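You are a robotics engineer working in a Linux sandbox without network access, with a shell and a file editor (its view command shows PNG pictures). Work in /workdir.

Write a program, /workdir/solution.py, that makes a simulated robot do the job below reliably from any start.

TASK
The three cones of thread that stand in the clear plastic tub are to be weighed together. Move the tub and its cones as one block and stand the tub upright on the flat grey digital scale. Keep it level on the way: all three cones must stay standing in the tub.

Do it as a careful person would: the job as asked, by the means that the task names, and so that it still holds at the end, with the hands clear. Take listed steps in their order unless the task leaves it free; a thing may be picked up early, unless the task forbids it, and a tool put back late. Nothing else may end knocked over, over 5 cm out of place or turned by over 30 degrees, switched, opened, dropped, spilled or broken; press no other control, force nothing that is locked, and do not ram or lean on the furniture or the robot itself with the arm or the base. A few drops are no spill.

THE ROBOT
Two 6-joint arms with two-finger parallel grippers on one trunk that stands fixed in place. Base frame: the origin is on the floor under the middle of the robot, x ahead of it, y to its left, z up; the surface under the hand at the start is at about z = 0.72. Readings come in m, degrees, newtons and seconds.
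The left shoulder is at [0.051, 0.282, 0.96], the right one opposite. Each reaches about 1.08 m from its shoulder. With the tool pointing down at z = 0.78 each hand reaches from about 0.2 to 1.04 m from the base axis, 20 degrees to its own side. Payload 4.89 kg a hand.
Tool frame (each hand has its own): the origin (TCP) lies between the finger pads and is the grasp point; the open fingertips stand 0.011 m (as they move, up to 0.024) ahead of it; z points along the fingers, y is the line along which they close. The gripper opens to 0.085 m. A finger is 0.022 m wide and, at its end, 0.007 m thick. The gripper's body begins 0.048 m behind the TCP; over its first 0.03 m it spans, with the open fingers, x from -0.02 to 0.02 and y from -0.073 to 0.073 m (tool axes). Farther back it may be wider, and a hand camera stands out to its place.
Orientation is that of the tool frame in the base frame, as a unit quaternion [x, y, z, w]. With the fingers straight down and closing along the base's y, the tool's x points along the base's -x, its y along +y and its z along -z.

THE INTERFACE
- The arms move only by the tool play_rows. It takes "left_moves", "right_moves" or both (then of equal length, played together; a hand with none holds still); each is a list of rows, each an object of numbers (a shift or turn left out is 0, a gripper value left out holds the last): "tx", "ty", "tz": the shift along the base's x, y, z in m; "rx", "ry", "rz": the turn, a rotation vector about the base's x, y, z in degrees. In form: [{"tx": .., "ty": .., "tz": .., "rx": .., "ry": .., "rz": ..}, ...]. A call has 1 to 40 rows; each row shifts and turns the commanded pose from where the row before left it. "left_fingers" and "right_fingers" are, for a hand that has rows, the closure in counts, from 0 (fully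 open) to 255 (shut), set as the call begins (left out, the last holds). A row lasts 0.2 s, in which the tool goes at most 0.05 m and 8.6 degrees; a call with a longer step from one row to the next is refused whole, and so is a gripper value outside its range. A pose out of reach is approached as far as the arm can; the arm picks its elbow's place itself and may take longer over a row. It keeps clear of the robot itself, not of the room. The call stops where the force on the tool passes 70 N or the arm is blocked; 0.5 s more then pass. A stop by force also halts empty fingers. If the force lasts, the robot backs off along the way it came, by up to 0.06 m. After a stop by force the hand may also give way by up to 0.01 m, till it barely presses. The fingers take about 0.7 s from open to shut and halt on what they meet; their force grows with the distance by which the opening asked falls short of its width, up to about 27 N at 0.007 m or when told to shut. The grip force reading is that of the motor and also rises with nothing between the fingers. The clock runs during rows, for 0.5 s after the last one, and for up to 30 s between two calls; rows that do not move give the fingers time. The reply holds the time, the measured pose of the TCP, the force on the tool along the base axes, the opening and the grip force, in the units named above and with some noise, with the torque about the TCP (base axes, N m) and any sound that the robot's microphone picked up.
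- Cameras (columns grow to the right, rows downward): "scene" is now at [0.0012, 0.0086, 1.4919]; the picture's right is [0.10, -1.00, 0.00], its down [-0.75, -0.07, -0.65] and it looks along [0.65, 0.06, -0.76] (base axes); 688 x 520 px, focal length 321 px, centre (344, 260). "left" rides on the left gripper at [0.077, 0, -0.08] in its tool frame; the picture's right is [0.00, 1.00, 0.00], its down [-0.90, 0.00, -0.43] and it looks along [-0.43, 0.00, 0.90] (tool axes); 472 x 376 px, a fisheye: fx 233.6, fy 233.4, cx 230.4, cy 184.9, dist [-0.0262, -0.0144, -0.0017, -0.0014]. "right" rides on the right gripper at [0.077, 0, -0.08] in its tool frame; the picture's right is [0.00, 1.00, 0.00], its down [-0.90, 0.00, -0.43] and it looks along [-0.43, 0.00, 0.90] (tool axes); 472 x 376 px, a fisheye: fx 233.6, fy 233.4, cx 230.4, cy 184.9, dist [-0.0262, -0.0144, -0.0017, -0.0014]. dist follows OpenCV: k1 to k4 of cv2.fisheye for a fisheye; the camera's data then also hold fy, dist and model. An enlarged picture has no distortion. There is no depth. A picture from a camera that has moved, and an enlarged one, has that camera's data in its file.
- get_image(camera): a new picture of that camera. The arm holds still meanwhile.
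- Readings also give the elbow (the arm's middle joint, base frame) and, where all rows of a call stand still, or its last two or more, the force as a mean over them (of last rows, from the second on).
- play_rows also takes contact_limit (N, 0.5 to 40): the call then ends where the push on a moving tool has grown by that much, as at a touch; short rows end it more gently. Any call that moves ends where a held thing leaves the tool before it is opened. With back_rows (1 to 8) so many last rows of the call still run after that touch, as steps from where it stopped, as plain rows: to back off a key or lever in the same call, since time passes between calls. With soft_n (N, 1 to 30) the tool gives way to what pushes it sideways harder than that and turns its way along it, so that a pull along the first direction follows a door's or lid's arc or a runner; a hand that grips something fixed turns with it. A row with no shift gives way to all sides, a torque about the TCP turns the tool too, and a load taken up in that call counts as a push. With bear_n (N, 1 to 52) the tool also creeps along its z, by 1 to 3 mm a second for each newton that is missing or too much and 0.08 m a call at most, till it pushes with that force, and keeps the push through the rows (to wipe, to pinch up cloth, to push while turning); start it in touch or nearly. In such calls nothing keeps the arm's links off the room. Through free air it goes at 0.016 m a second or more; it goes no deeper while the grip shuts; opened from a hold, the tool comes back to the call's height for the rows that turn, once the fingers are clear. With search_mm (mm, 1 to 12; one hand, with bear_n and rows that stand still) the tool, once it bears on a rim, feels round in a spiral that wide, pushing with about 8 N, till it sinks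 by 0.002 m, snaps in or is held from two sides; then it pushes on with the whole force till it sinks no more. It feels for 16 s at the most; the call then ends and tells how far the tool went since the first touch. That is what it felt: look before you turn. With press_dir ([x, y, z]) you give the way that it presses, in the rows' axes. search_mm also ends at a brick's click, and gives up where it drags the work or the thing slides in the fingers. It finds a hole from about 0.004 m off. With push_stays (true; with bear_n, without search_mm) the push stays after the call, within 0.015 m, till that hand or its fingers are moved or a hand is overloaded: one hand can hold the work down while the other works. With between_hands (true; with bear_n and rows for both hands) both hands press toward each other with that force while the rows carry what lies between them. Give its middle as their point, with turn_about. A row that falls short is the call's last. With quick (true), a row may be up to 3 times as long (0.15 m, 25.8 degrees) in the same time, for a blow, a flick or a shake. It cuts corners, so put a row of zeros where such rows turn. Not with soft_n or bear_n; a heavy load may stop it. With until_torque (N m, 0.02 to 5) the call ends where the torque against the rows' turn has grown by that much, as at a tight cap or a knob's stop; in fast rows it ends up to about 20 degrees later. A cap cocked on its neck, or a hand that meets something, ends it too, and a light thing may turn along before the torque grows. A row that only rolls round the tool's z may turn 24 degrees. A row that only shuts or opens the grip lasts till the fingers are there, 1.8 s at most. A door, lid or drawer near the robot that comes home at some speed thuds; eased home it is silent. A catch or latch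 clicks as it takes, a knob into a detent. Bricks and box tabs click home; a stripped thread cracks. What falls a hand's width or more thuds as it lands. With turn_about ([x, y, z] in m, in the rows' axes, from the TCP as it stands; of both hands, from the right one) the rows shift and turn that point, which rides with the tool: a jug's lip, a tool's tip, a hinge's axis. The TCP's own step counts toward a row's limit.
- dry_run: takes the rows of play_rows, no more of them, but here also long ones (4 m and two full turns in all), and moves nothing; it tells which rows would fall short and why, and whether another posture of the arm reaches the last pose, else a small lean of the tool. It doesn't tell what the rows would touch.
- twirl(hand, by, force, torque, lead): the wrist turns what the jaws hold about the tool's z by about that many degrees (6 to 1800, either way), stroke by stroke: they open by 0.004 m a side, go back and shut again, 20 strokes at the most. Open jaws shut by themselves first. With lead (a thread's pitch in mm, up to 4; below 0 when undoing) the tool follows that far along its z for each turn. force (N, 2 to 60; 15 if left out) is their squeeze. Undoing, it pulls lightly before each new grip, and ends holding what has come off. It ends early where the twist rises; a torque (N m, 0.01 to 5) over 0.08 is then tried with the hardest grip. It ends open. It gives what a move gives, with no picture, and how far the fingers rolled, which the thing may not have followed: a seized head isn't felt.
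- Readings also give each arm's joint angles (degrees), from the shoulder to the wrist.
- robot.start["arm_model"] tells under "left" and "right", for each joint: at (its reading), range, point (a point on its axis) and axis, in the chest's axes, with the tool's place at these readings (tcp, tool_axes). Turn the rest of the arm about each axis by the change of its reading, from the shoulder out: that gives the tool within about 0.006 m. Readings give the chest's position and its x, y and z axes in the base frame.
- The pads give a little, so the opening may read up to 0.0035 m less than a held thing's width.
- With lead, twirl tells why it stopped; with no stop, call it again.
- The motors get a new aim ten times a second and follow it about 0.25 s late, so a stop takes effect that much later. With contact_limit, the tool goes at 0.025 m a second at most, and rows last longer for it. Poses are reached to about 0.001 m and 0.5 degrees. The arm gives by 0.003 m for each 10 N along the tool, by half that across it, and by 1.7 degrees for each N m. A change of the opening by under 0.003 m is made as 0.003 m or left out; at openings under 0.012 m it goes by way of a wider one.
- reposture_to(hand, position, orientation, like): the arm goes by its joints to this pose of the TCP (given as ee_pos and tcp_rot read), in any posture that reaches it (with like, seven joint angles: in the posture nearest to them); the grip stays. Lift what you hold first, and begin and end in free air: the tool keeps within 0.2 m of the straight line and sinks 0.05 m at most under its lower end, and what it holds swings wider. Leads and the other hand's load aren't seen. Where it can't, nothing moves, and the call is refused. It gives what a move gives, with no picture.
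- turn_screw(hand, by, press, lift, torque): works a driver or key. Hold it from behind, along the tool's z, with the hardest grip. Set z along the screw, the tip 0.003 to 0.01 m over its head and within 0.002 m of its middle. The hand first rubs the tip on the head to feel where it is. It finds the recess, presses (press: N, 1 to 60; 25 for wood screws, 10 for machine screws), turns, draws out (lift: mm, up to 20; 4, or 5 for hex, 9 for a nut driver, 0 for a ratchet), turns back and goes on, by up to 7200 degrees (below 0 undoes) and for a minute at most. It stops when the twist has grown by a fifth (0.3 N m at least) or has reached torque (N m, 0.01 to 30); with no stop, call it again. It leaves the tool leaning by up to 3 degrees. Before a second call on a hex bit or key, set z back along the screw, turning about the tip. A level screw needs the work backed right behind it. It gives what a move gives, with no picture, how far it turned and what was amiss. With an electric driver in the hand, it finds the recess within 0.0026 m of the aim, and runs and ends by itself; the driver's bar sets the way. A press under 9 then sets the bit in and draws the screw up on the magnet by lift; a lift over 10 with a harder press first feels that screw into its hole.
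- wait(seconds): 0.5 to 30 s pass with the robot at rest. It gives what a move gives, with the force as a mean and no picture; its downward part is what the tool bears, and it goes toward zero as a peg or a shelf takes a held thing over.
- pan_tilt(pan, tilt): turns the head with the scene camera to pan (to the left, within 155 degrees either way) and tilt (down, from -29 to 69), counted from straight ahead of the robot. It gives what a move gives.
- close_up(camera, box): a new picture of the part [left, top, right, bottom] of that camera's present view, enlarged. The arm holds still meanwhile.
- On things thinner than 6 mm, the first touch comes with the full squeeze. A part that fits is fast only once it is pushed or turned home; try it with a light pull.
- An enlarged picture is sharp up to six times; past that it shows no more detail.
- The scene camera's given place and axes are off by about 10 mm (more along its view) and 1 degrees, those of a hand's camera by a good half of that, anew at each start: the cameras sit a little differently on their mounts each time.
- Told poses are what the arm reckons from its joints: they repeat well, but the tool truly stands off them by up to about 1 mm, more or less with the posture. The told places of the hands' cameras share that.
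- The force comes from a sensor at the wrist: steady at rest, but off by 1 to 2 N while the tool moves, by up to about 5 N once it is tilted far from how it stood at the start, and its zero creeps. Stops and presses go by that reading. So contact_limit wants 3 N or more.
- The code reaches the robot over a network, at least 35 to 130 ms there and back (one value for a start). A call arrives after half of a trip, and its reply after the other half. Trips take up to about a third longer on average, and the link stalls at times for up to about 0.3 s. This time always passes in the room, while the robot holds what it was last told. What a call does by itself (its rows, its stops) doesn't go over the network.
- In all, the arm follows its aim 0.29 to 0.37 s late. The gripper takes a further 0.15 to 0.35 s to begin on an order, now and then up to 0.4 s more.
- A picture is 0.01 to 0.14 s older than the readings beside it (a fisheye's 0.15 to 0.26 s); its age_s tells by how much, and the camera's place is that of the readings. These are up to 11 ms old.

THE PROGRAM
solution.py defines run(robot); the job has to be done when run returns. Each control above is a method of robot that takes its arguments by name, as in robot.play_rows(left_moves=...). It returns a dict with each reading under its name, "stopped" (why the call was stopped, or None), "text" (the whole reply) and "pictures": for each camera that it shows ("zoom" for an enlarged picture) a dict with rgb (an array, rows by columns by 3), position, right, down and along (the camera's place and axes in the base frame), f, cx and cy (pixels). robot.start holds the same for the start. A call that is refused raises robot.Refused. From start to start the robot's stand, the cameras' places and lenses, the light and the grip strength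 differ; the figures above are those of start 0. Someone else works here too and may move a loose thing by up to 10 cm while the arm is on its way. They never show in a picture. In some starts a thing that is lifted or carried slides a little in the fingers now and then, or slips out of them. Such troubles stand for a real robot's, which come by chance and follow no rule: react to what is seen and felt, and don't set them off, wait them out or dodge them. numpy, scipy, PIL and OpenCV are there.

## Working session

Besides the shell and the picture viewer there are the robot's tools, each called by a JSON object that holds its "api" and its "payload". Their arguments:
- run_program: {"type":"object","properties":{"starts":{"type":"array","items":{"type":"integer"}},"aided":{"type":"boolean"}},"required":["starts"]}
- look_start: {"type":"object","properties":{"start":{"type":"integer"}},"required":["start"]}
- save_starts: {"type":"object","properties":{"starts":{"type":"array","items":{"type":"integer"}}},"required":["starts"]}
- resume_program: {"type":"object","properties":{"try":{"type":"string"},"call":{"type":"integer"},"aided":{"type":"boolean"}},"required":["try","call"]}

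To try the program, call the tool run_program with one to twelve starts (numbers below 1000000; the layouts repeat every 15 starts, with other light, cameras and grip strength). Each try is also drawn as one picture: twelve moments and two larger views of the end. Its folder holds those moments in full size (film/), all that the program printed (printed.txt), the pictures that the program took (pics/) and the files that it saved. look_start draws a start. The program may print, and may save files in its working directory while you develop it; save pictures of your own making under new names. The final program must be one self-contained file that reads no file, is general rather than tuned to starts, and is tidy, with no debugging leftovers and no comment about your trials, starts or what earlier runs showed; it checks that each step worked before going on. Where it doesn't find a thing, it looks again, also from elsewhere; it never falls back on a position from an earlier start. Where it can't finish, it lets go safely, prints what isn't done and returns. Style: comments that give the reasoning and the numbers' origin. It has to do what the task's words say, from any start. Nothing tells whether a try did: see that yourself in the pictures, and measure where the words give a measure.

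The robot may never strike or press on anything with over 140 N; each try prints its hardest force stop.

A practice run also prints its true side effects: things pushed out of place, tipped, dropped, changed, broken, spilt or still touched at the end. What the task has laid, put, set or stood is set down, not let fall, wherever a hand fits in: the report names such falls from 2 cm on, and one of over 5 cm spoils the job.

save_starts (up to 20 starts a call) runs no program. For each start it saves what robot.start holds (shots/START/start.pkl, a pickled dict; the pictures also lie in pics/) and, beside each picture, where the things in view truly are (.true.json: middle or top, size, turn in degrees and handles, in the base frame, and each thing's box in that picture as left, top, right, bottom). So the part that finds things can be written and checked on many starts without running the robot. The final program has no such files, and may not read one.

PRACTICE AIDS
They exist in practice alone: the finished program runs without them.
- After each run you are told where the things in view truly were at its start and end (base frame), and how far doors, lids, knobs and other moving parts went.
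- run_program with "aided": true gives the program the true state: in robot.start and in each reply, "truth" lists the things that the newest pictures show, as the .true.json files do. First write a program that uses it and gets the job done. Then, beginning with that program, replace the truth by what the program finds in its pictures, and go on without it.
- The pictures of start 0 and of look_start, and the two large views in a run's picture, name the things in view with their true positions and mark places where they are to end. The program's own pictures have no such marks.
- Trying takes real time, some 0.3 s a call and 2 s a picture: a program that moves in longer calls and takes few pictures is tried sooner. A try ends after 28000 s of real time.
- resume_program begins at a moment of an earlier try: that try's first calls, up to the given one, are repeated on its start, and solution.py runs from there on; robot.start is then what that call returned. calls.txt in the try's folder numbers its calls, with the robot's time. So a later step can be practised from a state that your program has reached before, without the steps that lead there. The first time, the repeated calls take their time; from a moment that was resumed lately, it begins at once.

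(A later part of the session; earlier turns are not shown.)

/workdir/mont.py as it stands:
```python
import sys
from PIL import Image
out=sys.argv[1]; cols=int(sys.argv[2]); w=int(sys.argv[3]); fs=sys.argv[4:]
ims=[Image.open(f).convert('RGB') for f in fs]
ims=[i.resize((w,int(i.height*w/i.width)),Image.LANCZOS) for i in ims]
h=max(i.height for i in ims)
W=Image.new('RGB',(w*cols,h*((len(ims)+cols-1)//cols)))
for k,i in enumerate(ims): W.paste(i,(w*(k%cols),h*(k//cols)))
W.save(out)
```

View /workdir/pics/a.png

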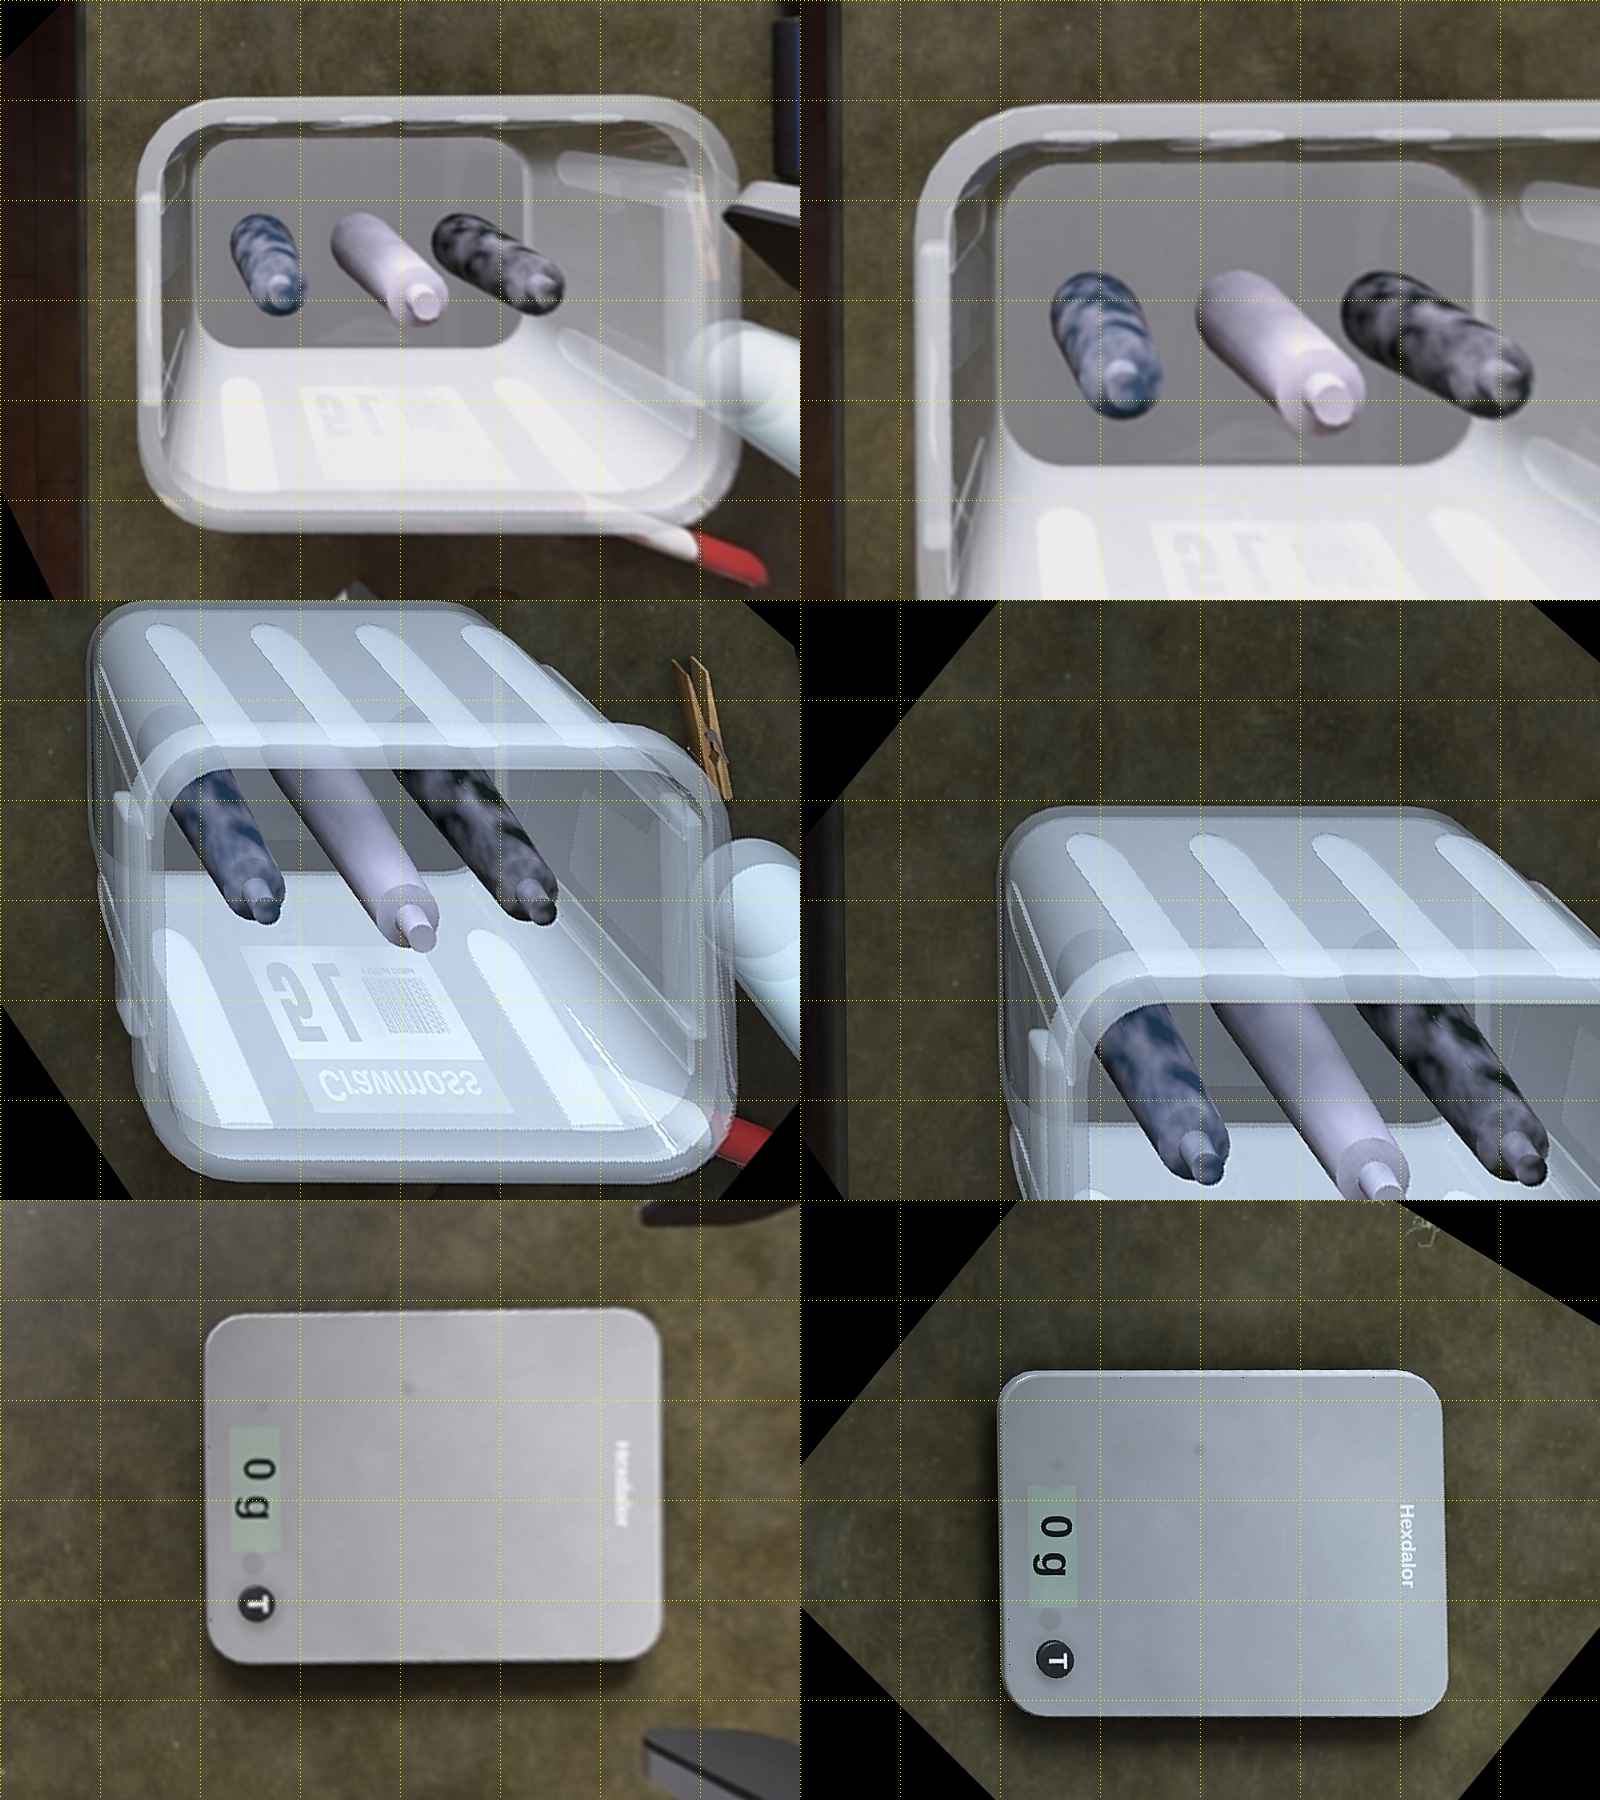

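```bash
cd /workdir; cat > solution.py <<'EOF'
import numpy as np
from scipy.spatial.transform import Rotation as Rot
def down(yaw): return Rot.from_euler('z',yaw,degrees=True)*Rot.from_quat([0,1,0,0])
def show(st,hand,tag=''):
    print(tag,st['time_s'],st['stopped'],[st[hand+k] for k in ('_ee_pos','_tcp_rot','_force','_wrist_torque','_opening','_gripper_force')])
def rows(st,hand,pos,R,v=0.035,w=7):
    p=np.array(st[hand+'_ee_pos']);r=Rot.from_quat(st[hand+'_tcp_rot'])
    d=np.array(pos)-p; rv=(R*r.inv()).as_rotvec(degrees=True)
    n=min(40,int(max(np.linalg.norm(d)/v,np.linalg.norm(rv)/w))+1)
    return [dict(zip(['tx','ty','tz','rx','ry','rz'],map(float,np.r_[d,rv]/n)))]*n
def go(robot,st,hand,pos,R,v=0.035,**k):
    st=robot.play_rows(**{hand+'_moves':rows(st,hand,pos,R,v)},**k)
    show(st,hand); return st
def truth(st):
    for t in st.get('truth',[]):
        if 'tub' in t['name'] or 'cone' in t['name']: print('    ',t['name'],t['centre'],t['yaw'],t['tilt'],t['foot_top_z'])
def run(robot):
    st=robot.start
    T={t['name']:t for t in st['truth']}
    c=np.array(T['closet tub']['centre']); 
    u=np.array([1,1,0])/2**.5; v=np.array([-1,1,0])/2**.5
    g=c+v*0.089; g[2]=0.808
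    r=robot.dry_run(right_moves=rows(st,'right',c-v*0.2+u*0.1+[0,0,0.05],down(45)))
    print(r)
    R=Rot.from_rotvec(-u*np.radians(9))*down(45)
    z=R.apply([0,0,1]); print(z)
    st=go(robot,st,'left',[0.45,0.35,1.05],down(0))
    st=go(robot,st,'right',g-z*0.12,R,right_fingers=90)
    st=robot.wait(seconds=0.5); show(st,'right','wait')
    st=go(robot,st,'right',g,R,v=0.01,contact_limit=5)
    r=robot.get_image(camera='right');truth(r)
    st=robot.play_rows(right_moves=[{}]*6,right_fingers=255); show(st,'right','shut');print(st['text'],st['pictures'].keys())
    r=robot.get_image(camera='right');truth(r)
    for dz in (0.01,0.02,0.03,0.04):
        st=go(robot,st,'right',g+[0,0,dz],R,v=0.004)
        st=robot.wait(seconds=0.5); show(st,'right','wait')
        r=robot.get_image(camera='right');truth(r)
    r=robot.close_up(camera='scene',box=[360,130,490,230]);truth(r)
    st=robot.wait(seconds=5); show(st,'right','wait')
    r=robot.get_image(camera='right');truth(r)
    st=go(robot,st,'right',g,R,v=0.004)
    st=robot.play_rows(right_moves=[{}]*6,right_fingers=90); show(st,'right','open')
    st=go(robot,st,'right',g-z*0.12,R)
EOF
```

```text
(no output)
```

{"api": "run_program", "payload": {"starts": [0], "aided": true}}

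```text
start 0: the program ran to its end; ended at 36 s after 26 calls; force stops 0; side effects: none; picture: runs/003_start0/film.png
truly, at the start (base frame, m): closet tub middle [0.877, -0.184, 0.776], turned 45.0 degrees; parcel scale pan top [0.656, 0.119, 0.738], turned -45.0 degrees; cone of thread middle [0.827, -0.233, 0.766], turned -45.0 degrees; parcel scale middle [0.643, 0.106, 0.729], turned -45.0 degrees; parcel scale tare button middle [0.622, 0.006, 0.739], slid to -0.0 (shut 0.0, open 0.002); cone of thread middle [0.877, -0.184, 0.772], turned -45.0 degrees; rolled socks middle [0.7, 0.46, 0.75], turned -25.0 degrees; folded baby t-shirt middle [0.47, 0.456, 0.729], turned -44.0 degrees; cone of thread middle [0.926, -0.134, 0.766], turned -45.0 degrees; cash box key middle [0.891, 0.329, 0.752], turned to 90.0 degrees (shut 0.0, open 90.0)
truly, at the end (base frame, m): closet tub middle [0.845, -0.15, 0.776], turned 47.0 degrees; parcel scale pan top [0.656, 0.119, 0.738], turned -45.0 degrees; cone of thread middle [0.881, -0.183, 0.772], turned -35.0 degrees; cone of thread middle [0.929, -0.133, 0.766], turned -41.0 degrees; cone of thread middle [0.834, -0.234, 0.766], turned -42.0 degrees; parcel scale tare button middle [0.622, 0.006, 0.739], slid to -0.0 (shut 0.0, open 0.002); clothes peg middle [1.032, -0.014, 0.725], turned -35.0 degrees; parcel scale middle [0.643, 0.106, 0.729], turned -45.0 degrees; folded baby t-shirt middle [0.47, 0.456, 0.729], turned -44.0 degrees; rubber stamp middle [0.94, 0.177, 0.759], turned -40.0 degrees; tumbler middle [1.124, -0.064, 0.766], turned -45.0 degrees; ink pad middle [1.035, 0.116, 0.728], turned -45.0 degrees; rolled socks middle [0.7, 0.46, 0.75], turned -25.0 degrees; marker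 pen middle [1.16, -0.184, 0.729], turned 25.0 degrees; ink pad lid middle [1.087, 0.168, 0.729], turned to 180.0 degrees (shut 0.0, open 180.0)
truly, parts that move: parcel scale tare button slides from 0 (shut) to 2 (open) mm: -0 at the start, -0 to -0 on the way, -0 at the end; cash box key turns from 0 (shut) to 90 (open) degrees: 90 at the start, 90 to 90 on the way, 90 at the end; ink pad lid turns from 0 (shut) to 180 (open) degrees: 180 at the start, 180 to 180 on the way, 180 at the end
0.922, -0.068, 0.028], [0.0, 0.4, -5.2], [0.23, 0.26, -0.03], 0.0132, 24.5]
wait 18.0 None [[0.8149, -0.1208, 0.829], [-0.38, 0.922, -0.073, 0.029], [0.0, -0.2, -4.9], [0.33, 0.23, -0.01], 0.0132, 24.2]
     closet tub [0.876, -0.184, 0.786] 45.0 7 [0.716, 0.856]
     cone of thread [0.876, -0.184, 0.783] -45.0 7 [0.732, 0.834]
     cone of thread [0.925, -0.134, 0.776] -45.0 7 [0.731, 0.821]
     cone of thread [0.826, -0.233, 0.777] -45.0 7 [0.732, 0.822]
 19.4 None [[0.8139, -0.1212, 0.8375], [-0.38, 0.922, -0.071, 0.028], [0.7, 0.2, -5.9], [0.29, 0.37, -0.01], 0.0132, 24.2]
wait 20.4 None [[0.8139, -0.1211, 0.8376], [-0.38, 0.922, -0.071, 0.028], [0.6, 0.3, -5.8], [0.28, 0.38, -0.02], 0.0132, 24.5]
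     closet tub [0.873, -0.183, 0.79] 45.0 10 [0.715, 0.864]
     cone of thread [0.873, -0.182, 0.786] -45.0 10 [0.734, 0.838]
     cone of thread [0.922, -0.132, 0.78] -45.0 10 [0.734, 0.826]
     cone of thread [0.823, -0.231, 0.781] -45.0 10 [0.735, 0.827]
 21.8 None [[0.8145, -0.1212, 0.8483], [-0.384, 0.92, -0.072, 0.033], [-0.4, 0.2, -5.6], [0.28, 0.26, -0.01], 0.0132, 24.7]
wait 22.8 None [[0.8144, -0.1211, 0.848], [-0.384, 0.92, -0.072, 0.033], [-0.3, 0.3, -5.6], [0.27, 0.27, 0.0], 0.0132, 24.5]
     closet tub [0.875, -0.182, 0.799] 45.0 11 [0.724, 0.874]
     cone of thread [0.874, -0.181, 0.796] -45.0 11 [0.744, 0.847]
     cone of thread [0.922, -0.13, 0.79] -45.0 11 [0.744, 0.836]
     cone of thread [0.824, -0.23, 0.79] -45.0 11 [0.744, 0.836]
     closet tub [0.875, -0.182, 0.799] 45.0 11 [0.724, 0.874]
     cone of thread [0.874, -0.181, 0.796] -45.0 11 [0.744, 0.847]
     cone of thread [0.922, -0.13, 0.79] -45.0 11 [0.744, 0.836]
     cone of thread [0.824, -0.23, 0.79] -45.0 11 [0.744, 0.836]
wait 28.5 None [[0.8144, -0.1211, 0.848], [-0.384, 0.92, -0.072, 0.033], [-0.1, -0.1, -5.4], [0.32, 0.3, -0.01], 0.0132, 24.3]
     closet tub [0.874, -0.181, 0.799] 45.0 11 [0.724, 0.874]
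     cone of thread [0.874, -0.181, 0.796] -45.0 11 [0.744, 0.847]
     cone of thread [0.922, -0.13, 0.79] -45.0 11 [0.744, 0.836]
     cone of thread [0.824, -0.23, 0.79] -45.0 11 [0.744, 0.835]
 31.5 None [[0.8139, -0.121, 0.8107], [-0.379, 0.921, -0.081, 0.035], [-0.6, 0.6, 0.9], [-0.11, -0.14, 0.01], 0.0136, 22.8]
open 34.6 None [[0.8141, -0.1214, 0.8102], [-0.379, 0.921, -0.082, 0.036], [0.9, -0.3, -1.5], [-0.02, 0.11, 0.0], 0.0556, 0.0]
 36.1 None [[0.8007, -0.1077, 0.9257], [-0.383, 0.921, -0.063, 0.024], [0.5, 0.0, 0.1], [-0.02, 0.07, -0.02], 0.0556, 0.0]
```

```bash
cd /workdir; R=runs/003_start0; head -c 5000 $R/printed.txt; ls $R/pics; python3 mont.py pics/a.png 3 520 $(ls $R/pics/*.png | tail -n +4) $R/film/$(ls $R/film | tail -1)
```

```text
{'stopped': None, 'text': 'right hand would fall short: row 11, 12, 13, 14, 15 (row 11: joint 3 at its end (1 is at the shoulder); short by 0.008 m and 1.0 degrees; no clear posture reaches the last pose from here)', 'right hand would fall short': 'row 11, 12, 13, 14, 15 (row 11: joint 3 at its end (1 is at the shoulder); short by 0.008 m and 1.0 degrees; no clear posture reaches the last pose from here)', 'truth': [{'name': 'closet tub', 'centre': [0.877, -0.184, 0.776], 'size': [0.291, 0.211, 0.112], 'yaw': 45.0, 'tilt': 0, 'foot_top_z': [0.72, 0.832]}, {'name': 'parcel scale pan', 'top': [0.656, 0.119, 0.738], 'size': [0.146, 0.14], 'yaw': -45.0}, {'name': 'cone of thread', 'centre': [0.827, -0.233, 0.766], 'size': [0.044, 0.044, 0.085], 'yaw': -45.0, 'tilt': 0, 'foot_top_z': [0.724, 0.809]}, {'name': 'parcel scale', 'centre': [0.643, 0.106, 0.729], 'size': [0.17, 0.22, 0.018], 'yaw': -45.0, 'tilt': 0, 'foot_top_z': [0.72, 0.738]}, {'name': 'parcel scale tare button', 'centre': [0.622, 0.006, 0.739], 'handles': [[0.622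, 0.006, 0.741]], 'moves': 'slides', 'axis': [0.0, 0.0, -1.0], 'now': -0.0, 'shut_open': [0.0, 0.002]}, {'name': 'cone of thread', 'centre': [0.877, -0.184, 0.772], 'size': [0.044, 0.044, 0.097], 'yaw': -45.0, 'tilt': 0, 'foot_top_z': [0.724, 0.821]}, {'name': 'rolled socks', 'centre': [0.7, 0.46, 0.75], 'size': [0.085, 0.07, 0.059], 'yaw': -25.0, 'tilt': 0, 'foot_top_z': [0.72, 0.779]}, {'name': 'folded baby t-shirt', 'centre': [0.47, 0.456, 0.729], 'size': [0.186, 0.206, 0.018], 'yaw': -44.0, 'tilt': 0, 'foot_top_z': [0.719, 0.739]}, {'name': 'cone of thread', 'centre': [0.926, -0.134, 0.766], 'size': [0.044, 0.044, 0.085], 'yaw': -45.0, 'tilt': 0, 'foot_top_z': [0.724, 0.809]}, {'name': 'cash box key', 'centre': [0.891, 0.329, 0.752], 'handles': [[0.881, 0.315, 0.753]], 'moves': 'turns', 'axis': [-0.71, -0.71, 0.0], 'pivot': [0.895, 0.33, 0.753], 'now': 90.0, 'shut_open': [0.0, 90.0]}], 'pictures': {}}
[ 0.11061587 -0.11061587 -0.98768834]
 1.8 None [[0.4496, 0.3495, 1.0496], [0.0, 1.0, -0.001, 0.002], [0.3, -0.3, -0.1], [0.05, 0.03, 0.02], 0.0853, 0.0]
 3.8 None [[0.8007, -0.1078, 0.9267], [-0.381, 0.921, -0.074, 0.027], [0.0, -0.5, 0.2], [0.05, -0.01, 0.01], 0.0552, 0.2]
wait 4.9 None [[0.8004, -0.1081, 0.9266], [-0.38, 0.922, -0.074, 0.029], [0.3, 0.0, 0.4], [-0.01, 0.06, -0.01], 0.0552, 0.1]
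 10.4 None [[0.815, -0.1211, 0.8083], [-0.384, 0.92, -0.073, 0.029], [0.2, -0.1, 1.0], [0.03, 0.05, 0.0], 0.0552, 0.0]
     closet tub [0.877, -0.184, 0.776] 45.0 0 [0.72, 0.832]
     cone of thread [0.877, -0.184, 0.772] -45.0 0 [0.724, 0.821]
     cone of thread [0.926, -0.134, 0.766] -45.0 0 [0.724, 0.809]
     cone of thread [0.827, -0.233, 0.766] -45.0 0 [0.724, 0.809]
shut 13.2 None [[0.8152, -0.1211, 0.8081], [-0.383, 0.92, -0.077, 0.032], [0.6, -0.9, 0.4], [-0.26, -0.31, -0.09], 0.0132, 24.5]
time_s: 13.2
left_ee_pos: [0.4498, 0.3494, 1.0496]
left_tcp_rot: [0.0, 1.0, 0.0, 0.0]
left_force: [0.2, 0.2, 0.2]
left_mean force: [0.24, 0.15, 0.28]
left_wrist_torque: [-0.03, 0.01, 0.0]
left_opening: 0.0853
left_gripper_force: 0.0
left_joint angles: [-9.5, -15.2, 0.0, 116.7, 101.6, 90.0, -9.5]
left_elbow: [-0.0492, 0.395, 1.3702]
right_ee_pos: [0.8152, -0.1211, 0.8081]
right_tcp_rot: [-0.383, 0.92, -0.077, 0.032]
right_force: [0.6, -0.9, 0.4]
right_mean force: [0.15, -0.52, 0.48]
right_wrist_torque: [-0.26, -0.31, -0.09]
right_opening: 0.0132
right_gripper_force: 24.5
right_joint angles: [14.6, 52.6, 0.0, 64.6, 122.1, 98.2, -31.0]
right_elbow: [0.385, -0.3279, 1.218]
right joints allow a turn about the tool's z of: [200.0, -140.0]
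chest position: [0.0001, 0.0002, 0.96]
chest axes: [[1.0, 0.0, 0.0], [0.0, 1.0, 0.0], [0.0, 0.0, 1.0]]
head pan, tilt: [5.6, 49.2] dict_keys([])
     closet tub [0.882, -0.188, 0.776] 45.0 0 [0.72, 0.833]
     cone of thread [0.882, -0.188, 0.773] -45.0 0 [0.724, 0.821]
     cone of thread [0.931, -0.139, 0.767] -45.0 0 [0.724, 0.809]
     cone of thread [0.832, -0.238, 0.767] -45.0 0 [0.724, 0.809]
 14.5 None [[0.8132, -0.1215, 0.817], [-0.384, 0.92, -0.068, 0.028], [0.7, -0.4, -2.5], [-0.08, 0.07, 0.05], 0.014, 22.7]
wait 15.6 None [[0.8133, -0.1214, 0.8171], [-0.384, 0.92, -0.068, 0.028], [0.6, -0.3, -2.9], [-0.08, 0.08, 0.03], 0.014, 22.5]
     closet tub [0.878, -0.186, 0.781] 46.0 4 [0.718, 0.843]
     cone of thread [0.878, -0.186, 0.777] -45.0 4 [0.727, 0.827]
     cone of thread [0.927, -0.136, 0.771] -45.0 4 [0.727, 0.815]
     cone of thread [0.829, -0.236, 0.771] -45.0 4 [0.727, 0.815]
 17.0 None [[0.8149, -0.1209, 0.8288], [-0.38, 0.922, -0.068, 0.028], [0.0, 0.4, -5.2], [0.23, 0.26, -0.03], 0.0132, 24.5]
wait 18.0 None [[0.8149, -0.1208, 0.829], [-0.38, 0.922, -0.073, 0.029], [0.0, -0.2, -4.9], [0.33, 0.23, -0.01], 0.0132, 24.2]
     closet tub [0.876, -0.184, 0.786] 45.0 7 [0.716, 0.856]
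     cone of thread [0.876, -0.184, 0.783] -45.0 7 [0.732, 0.834]
     cone of thread [0.925, -0.134, 0.776] -45.0 7 [0.731, 0.821]
     cone of thread [0.826, -0.233, 0.77000_left.json
000_left.png
000_right.json
000_right.png
000_scene.json
000_scene.png
007_right.json
007_right.png
009_right.json
009_right.png
013_right.json
013_right.png
016_right.json
016_right.png
019_right.json
019_right.png
023_right.json
023_right.png
024_zoom.json
024_zoom.png
027_right.json
027_right.png
```

View /workdir/pics/a.png

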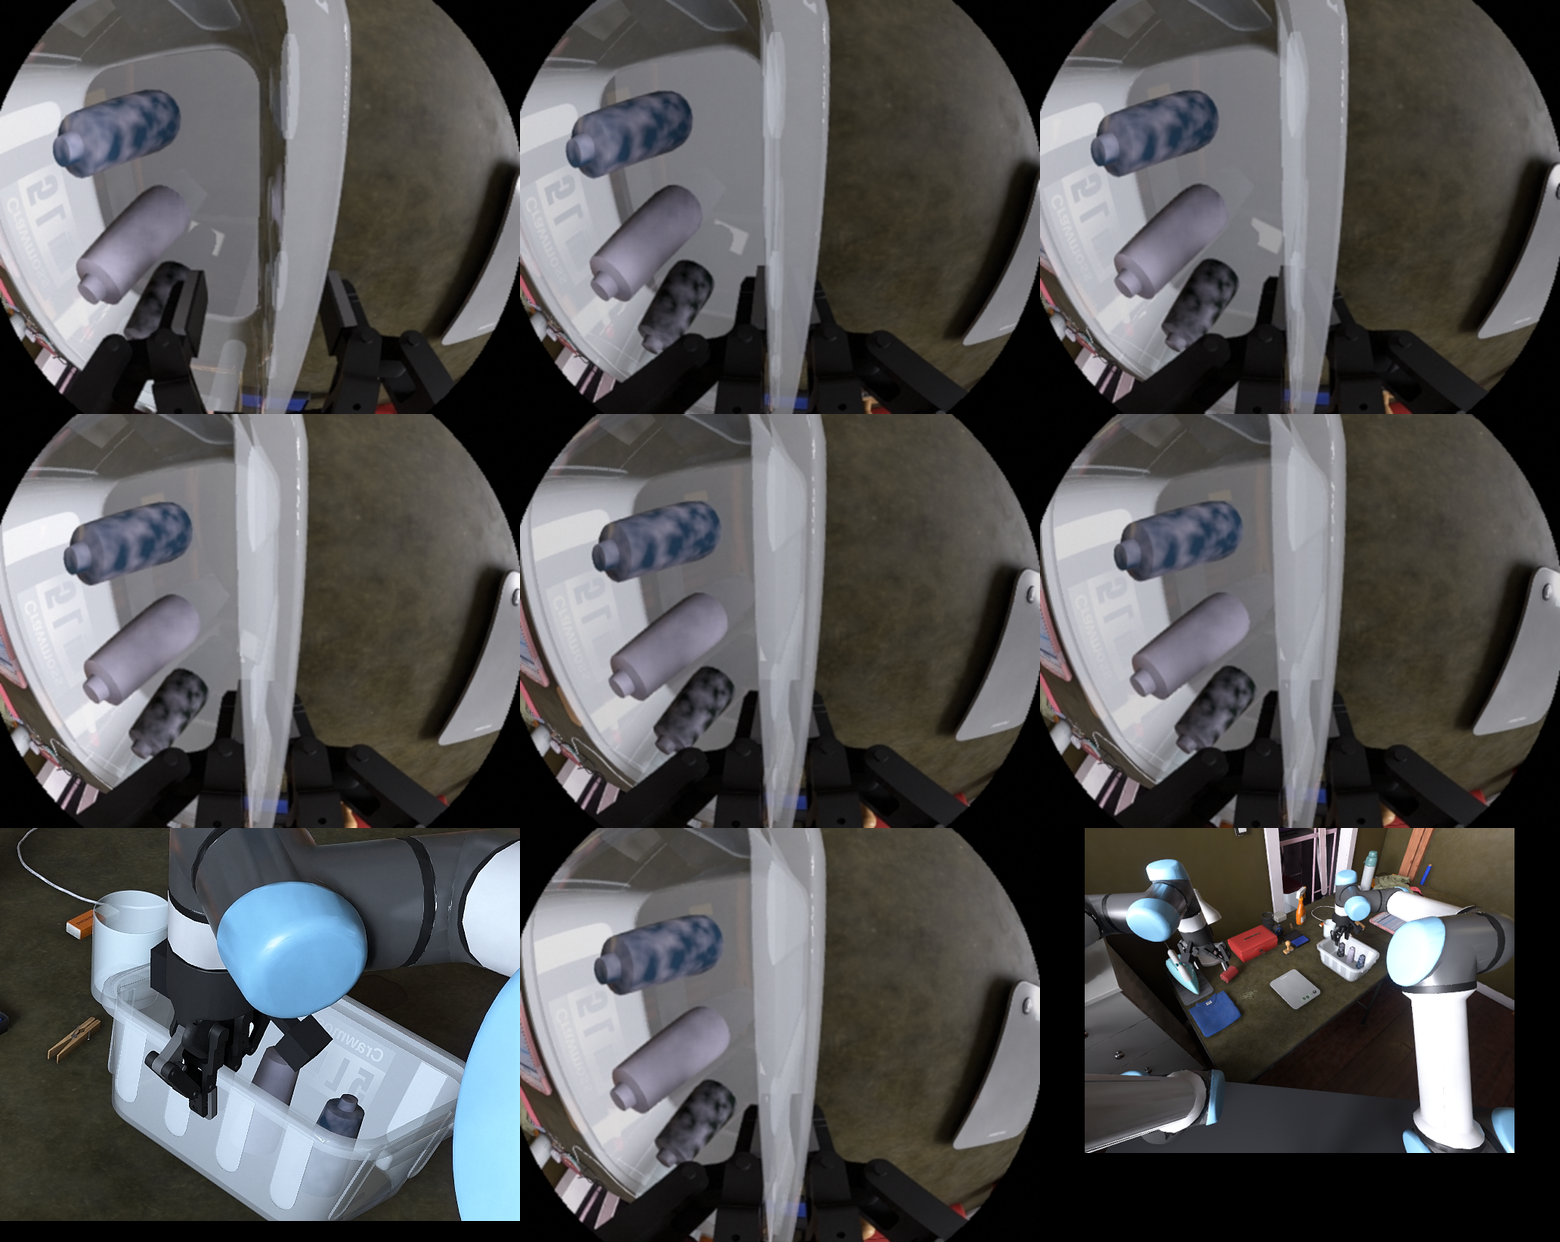

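```bash
cd /workdir; R=runs/003_start0; ls $R/film; cat $R/calls.txt | tail -5; python3 -c "
from PIL import Image;import glob
fs=sorted(glob.glob('$R/film/*.png')+glob.glob('$R/film/*.jpg'))
print([Image.open(f).size for f in fs])
"
```

```text
00_0s.png
01_10s.png
02_10s.png
03_16s.png
04_16s.png
05_22s.png
06_22s.png
07_29s.png
08_29s.png
09_35s.png
10_35s.png
11_36s.png
22 28.5 s wait
23 28.6 s get_image
24 31.5 s play_rows
25 34.6 s play_rows
26 36.1 s play_rows
[(640, 400), (640, 400), (640, 400), (640, 400), (640, 400), (640, 400), (640, 400), (640, 400), (640, 400), (640, 400), (640, 400), (640, 400)]
```

View /workdir/runs/003_start0/film.png

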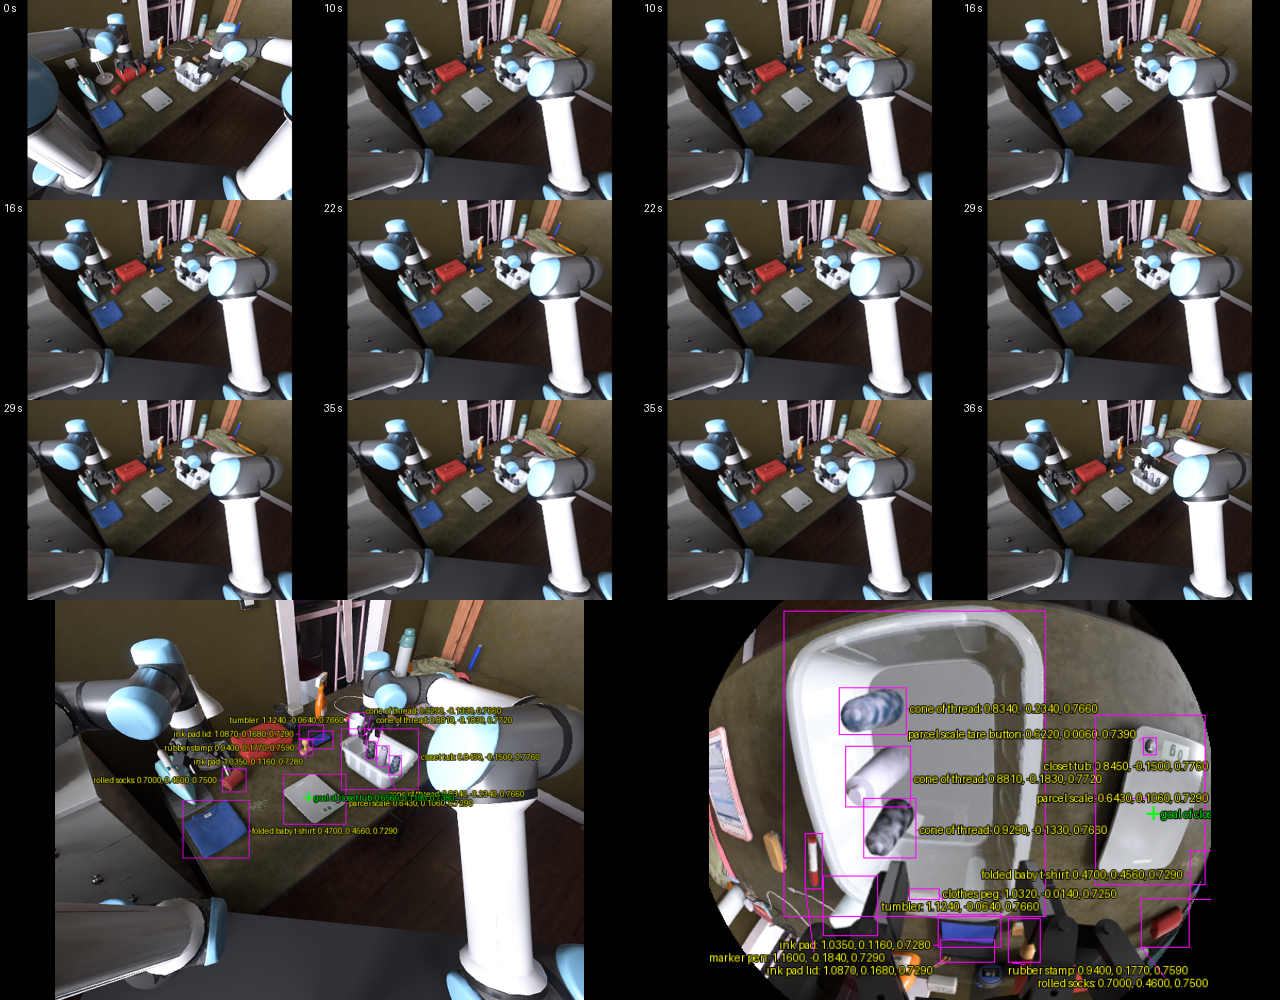

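```bash
cd /workdir; cat > lib_exp.py <<'EOF'
import numpy as np
from scipy.spatial.transform import Rotation as Rot
def down(yaw): return Rot.from_euler('z',yaw,degrees=True)*Rot.from_quat([0,1,0,0])
def show(st,hand,tag=''):
    print(tag,st['time_s'],st['stopped'],[st[hand+k] for k in ('_ee_pos','_tcp_rot','_force','_wrist_torque','_opening','_gripper_force')])
def rows(st,hand,pos,R,v=0.035,w=7):
    p=np.array(st[hand+'_ee_pos']);r=Rot.from_quat(st[hand+'_tcp_rot'])
    d=np.array(pos)-p; rv=(R*r.inv()).as_rotvec(degrees=True)
    n=min(40,int(max(np.linalg.norm(d)/v,np.linalg.norm(rv)/w))+1)
    return [dict(zip(['tx','ty','tz','rx','ry','rz'],map(float,np.r_[d,rv]/n)))]*n
def go(robot,st,hand,pos,R,v=0.035,**k):
    st=robot.play_rows(**{hand+'_moves':rows(st,hand,pos,R,v)},**k)
    show(st,hand); return st
def truth(st):
    for t in st.get('truth',[]):
        if 'tub' in t['name'] or 'cone' in t['name']: print('    ',t['name'],t['centre'],t['yaw'],t['tilt'],t['foot_top_z'])
EOF
cp lib_exp.py solution.py; cat >> solution.py <<'EOF'
def run(robot):
    st=robot.start
    r=robot.get_image(camera='right');truth(r)
    st=robot.play_rows(right_moves=[{}]*6,right_fingers=90); show(st,'right','open')
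    r=robot.get_image(camera='right');truth(r)
    r=robot.close_up(camera='scene',box=[370,140,480,230])
    R=Rot.from_quat(st['right_tcp_rot']); z=R.apply([0,0,1]); g=np.array(st['right_ee_pos'])
    for d in (0.01,0.02,0.03,0.05):
        st=go(robot,st,'right',g-z*d,R,v=0.004)
        r=robot.get_image(camera='right');truth(r)
EOF
```

```text
(no output)
```

{"api": "resume_program", "payload": {"try": "003_start0", "call": 24, "aided": true}}

```text
start 0: the program ran to its end; ended at 41 s after 12 calls; force stops 0; side effects: none; picture: runs/004_start0/film.png
truly, at the start (base frame, m): closet tub middle [0.877, -0.184, 0.776], turned 45.0 degrees; parcel scale pan top [0.656, 0.119, 0.738], turned -45.0 degrees; cone of thread middle [0.827, -0.233, 0.766], turned -45.0 degrees; parcel scale middle [0.643, 0.106, 0.729], turned -45.0 degrees; parcel scale tare button middle [0.622, 0.006, 0.739], slid to -0.0 (shut 0.0, open 0.002); cone of thread middle [0.877, -0.184, 0.772], turned -45.0 degrees; rolled socks middle [0.7, 0.46, 0.75], turned -25.0 degrees; folded baby t-shirt middle [0.47, 0.456, 0.729], turned -44.0 degrees; cone of thread middle [0.926, -0.134, 0.766], turned -45.0 degrees; cash box key middle [0.891, 0.329, 0.752], turned to 90.0 degrees (shut 0.0, open 90.0)
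truly, at the end (base frame, m): closet tub middle [0.866, -0.172, 0.776], turned 45.0 degrees; parcel scale pan top [0.656, 0.119, 0.738], turned -45.0 degrees; cone of thread middle [0.867, -0.173, 0.772], turned -45.0 degrees; cone of thread middle [0.917, -0.124, 0.766], turned -45.0 degrees; cone of thread middle [0.819, -0.224, 0.766], turned -44.0 degrees; parcel scale tare button middle [0.622, 0.006, 0.739], slid to -0.0 (shut 0.0, open 0.002); clothes peg middle [1.032, -0.014, 0.725], turned -35.0 degrees; parcel scale middle [0.643, 0.106, 0.729], turned -45.0 degrees; tumbler middle [1.124, -0.064, 0.766], turned -45.0 degrees; folded baby t-shirt middle [0.47, 0.456, 0.729], turned -44.0 degrees; rubber stamp middle [0.94, 0.177, 0.759], turned -40.0 degrees; ink pad middle [1.035, 0.116, 0.728], turned -45.0 degrees; marker pen middle [1.16, -0.184, 0.729], turned 25.0 degrees; rolled socks middle [0.7, 0.46, 0.75], turned -25.0 degrees; ink pad lid middle [1.087, 0.168, 0.729], turned to 180.0 degrees (shut 0.0, open 180.0)
truly, parts that move: parcel scale tare button slides from 0 (shut) to 2 (open) mm: -0 at the start, -0 to -0 on the way, -0 at the end; cash box key turns from 0 (shut) to 90 (open) degrees: 90 at the start, 90 to 90 on the way, 90 at the end; ink pad lid turns from 0 (shut) to 180 (open) degrees: 180 at the start, 180 to 180 on the way, 180 at the end
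     closet tub [0.879, -0.187, 0.778] 45.0 2 [0.719, 0.837]
     cone of thread [0.879, -0.187, 0.775] -45.0 2 [0.726, 0.824]
     cone of thread [0.928, -0.138, 0.769] -45.0 2 [0.726, 0.812]
     cone of thread [0.829, -0.237, 0.769] -45.0 2 [0.726, 0.812]
open 34.5 None [[0.814, -0.1214, 0.8099], [-0.379, 0.921, -0.083, 0.036], [0.3, -0.3, -1.6], [-0.06, 0.01, -0.01], 0.0556, 0.0]
     closet tub [0.865, -0.173, 0.777] 45.0 1 [0.72, 0.834]
     cone of thread [0.866, -0.173, 0.773] -45.0 1 [0.725, 0.822]
     cone of thread [0.915, -0.124, 0.767] -45.0 1 [0.725, 0.81]
     cone of thread [0.816, -0.223, 0.767] -45.0 1 [0.725, 0.81]
 36.0 None [[0.8132, -0.1202, 0.8175], [-0.379, 0.922, -0.073, 0.03], [0.8, -0.6, -2.7], [-0.05, 0.0, 0.0], 0.0552, 0.1]
     closet tub [0.864, -0.171, 0.78] 45.0 3 [0.718, 0.842]
     cone of thread [0.864, -0.171, 0.777] -45.0 3 [0.727, 0.827]
     cone of thread [0.913, -0.121, 0.771] -45.0 3 [0.727, 0.815]
     cone of thread [0.814, -0.22, 0.771] -45.0 3 [0.727, 0.815]
 37.5 None [[0.8118, -0.119, 0.8298], [-0.378, 0.921, -0.082, 0.039], [0.6, -0.3, -2.6], [-0.07, 0.0, -0.02], 0.0556, 0.1]
     closet tub [0.86, -0.167, 0.785] 46.0 7 [0.717, 0.854]
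     cone of thread [0.86, -0.167, 0.782] -44.0 7 [0.731, 0.833]
     cone of thread [0.909, -0.116, 0.776] -44.0 7 [0.731, 0.821]
     cone of thread [0.811, -0.217, 0.776] -44.0 7 [0.731, 0.821]
 38.9 None [[0.8094, -0.1173, 0.8405], [-0.379, 0.921, -0.082, 0.035], [0.4, -0.6, -2.7], [-0.05, 0.0, 0.0], 0.0556, 0.0]
     closet tub [0.856, -0.162, 0.79] 46.0 11 [0.715, 0.864]
     cone of thread [0.856, -0.162, 0.786] -44.0 11 [0.734, 0.838]
     cone of thread [0.904, -0.111, 0.78] -44.0 11 [0.734, 0.826]
     cone of thread [0.807, -0.212, 0.78] -43.0 11 [0.734, 0.826]
 40.6 None [[0.8079, -0.1151, 0.8592], [-0.382, 0.92, -0.083, 0.036], [0.3, -0.4, 0.3], [0.06, 0.06, -0.01], 0.0556, 0.0]
     closet tub [0.866, -0.172, 0.776] 45.0 0 [0.72, 0.832]
     cone of thread [0.867, -0.173, 0.772] -45.0 0 [0.724, 0.821]
     cone of thread [0.917, -0.124, 0.766] -45.0 0 [0.724, 0.809]
     cone of thread [0.819, -0.224, 0.766] -44.0 0 [0.724, 0.809]
```

```bash
cd /workdir; R=runs/004_start0; ls $R/pics;  python3 mont.py pics/a.png 3 520 $(ls $R/pics/*.png | tail -n 7)
```

```text
030_right.json
030_right.png
033_right.json
033_right.png
034_zoom.json
034_zoom.png
036_right.json
036_right.png
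038_right.json
038_right.png
040_right.json
040_right.png
043_right.json
043_right.png
```

View /workdir/pics/a.png

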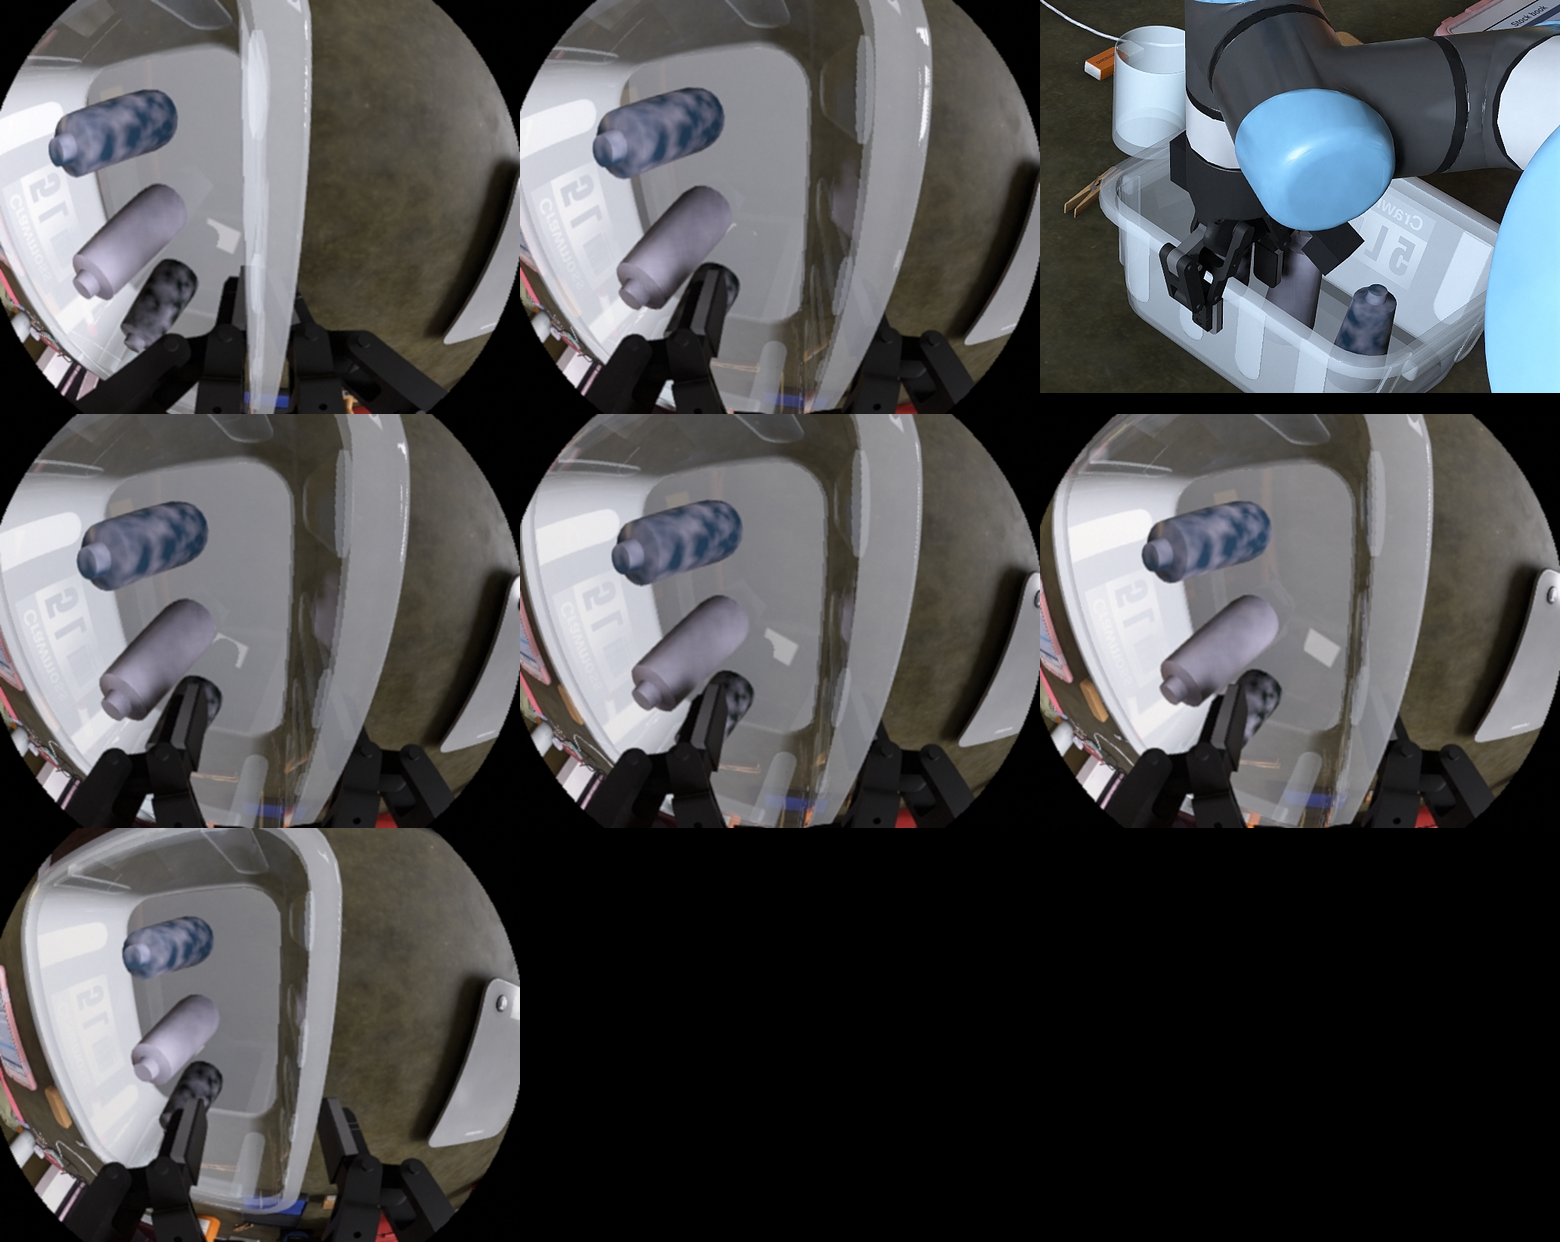

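```bash
cd /workdir; cp lib_exp.py solution.py; cat >> solution.py <<'EOF'
def tub(robot,tag):
    r=robot.get_image(camera='right')
    t=[t for t in r['truth'] if 'tub' in t['name']][0]; print('   ',tag,t['centre'],t['yaw'],t['tilt'],t['foot_top_z'])
    return np.array(t['centre'])
def run(robot):
    st=robot.start
    T={t['name']:t for t in st['truth']}
    c=np.array(T['closet tub']['centre']); 
    u=np.array([1,1,0])/2**.5; v=np.array([-1,1,0])/2**.5
    st=go(robot,st,'left',[0.45,0.35,1.05],down(0))
    for lean,h,off in ((0,0.828,0.098),(0,0.818,0.097),(9,0.80,0.091),(9,0.792,0.089),(0,0.797,0.091)):
        print('=====',lean,h)
        R=Rot.from_rotvec(-u*np.radians(lean))*down(45); z=R.apply([0,0,1])
        g=c+v*off; g[2]=h
        st=go(robot,st,'right',g-z*0.08,R,right_fingers=110)
        st=go(robot,st,'right',g,R,v=0.01,contact_limit=5)
        st=robot.play_rows(right_moves=[{}]*3,right_fingers=255); show(st,'right','shut')
        tub(robot,'shut')
        st=go(robot,st,'right',g+[0,0,0.04],R,v=0.004)
        tub(robot,'up')
        st=go(robot,st,'right',g-[0,0,0.002],R,v=0.004)
        tub(robot,'down')
        st=robot.play_rows(right_moves=[{}]*3,right_fingers=110); show(st,'right','open')
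        tub(robot,'open')
        st=go(robot,st,'right',g-z*0.08,R,v=0.004)
        c=tub(robot,'out')
EOF
```

```text
(no output)
```

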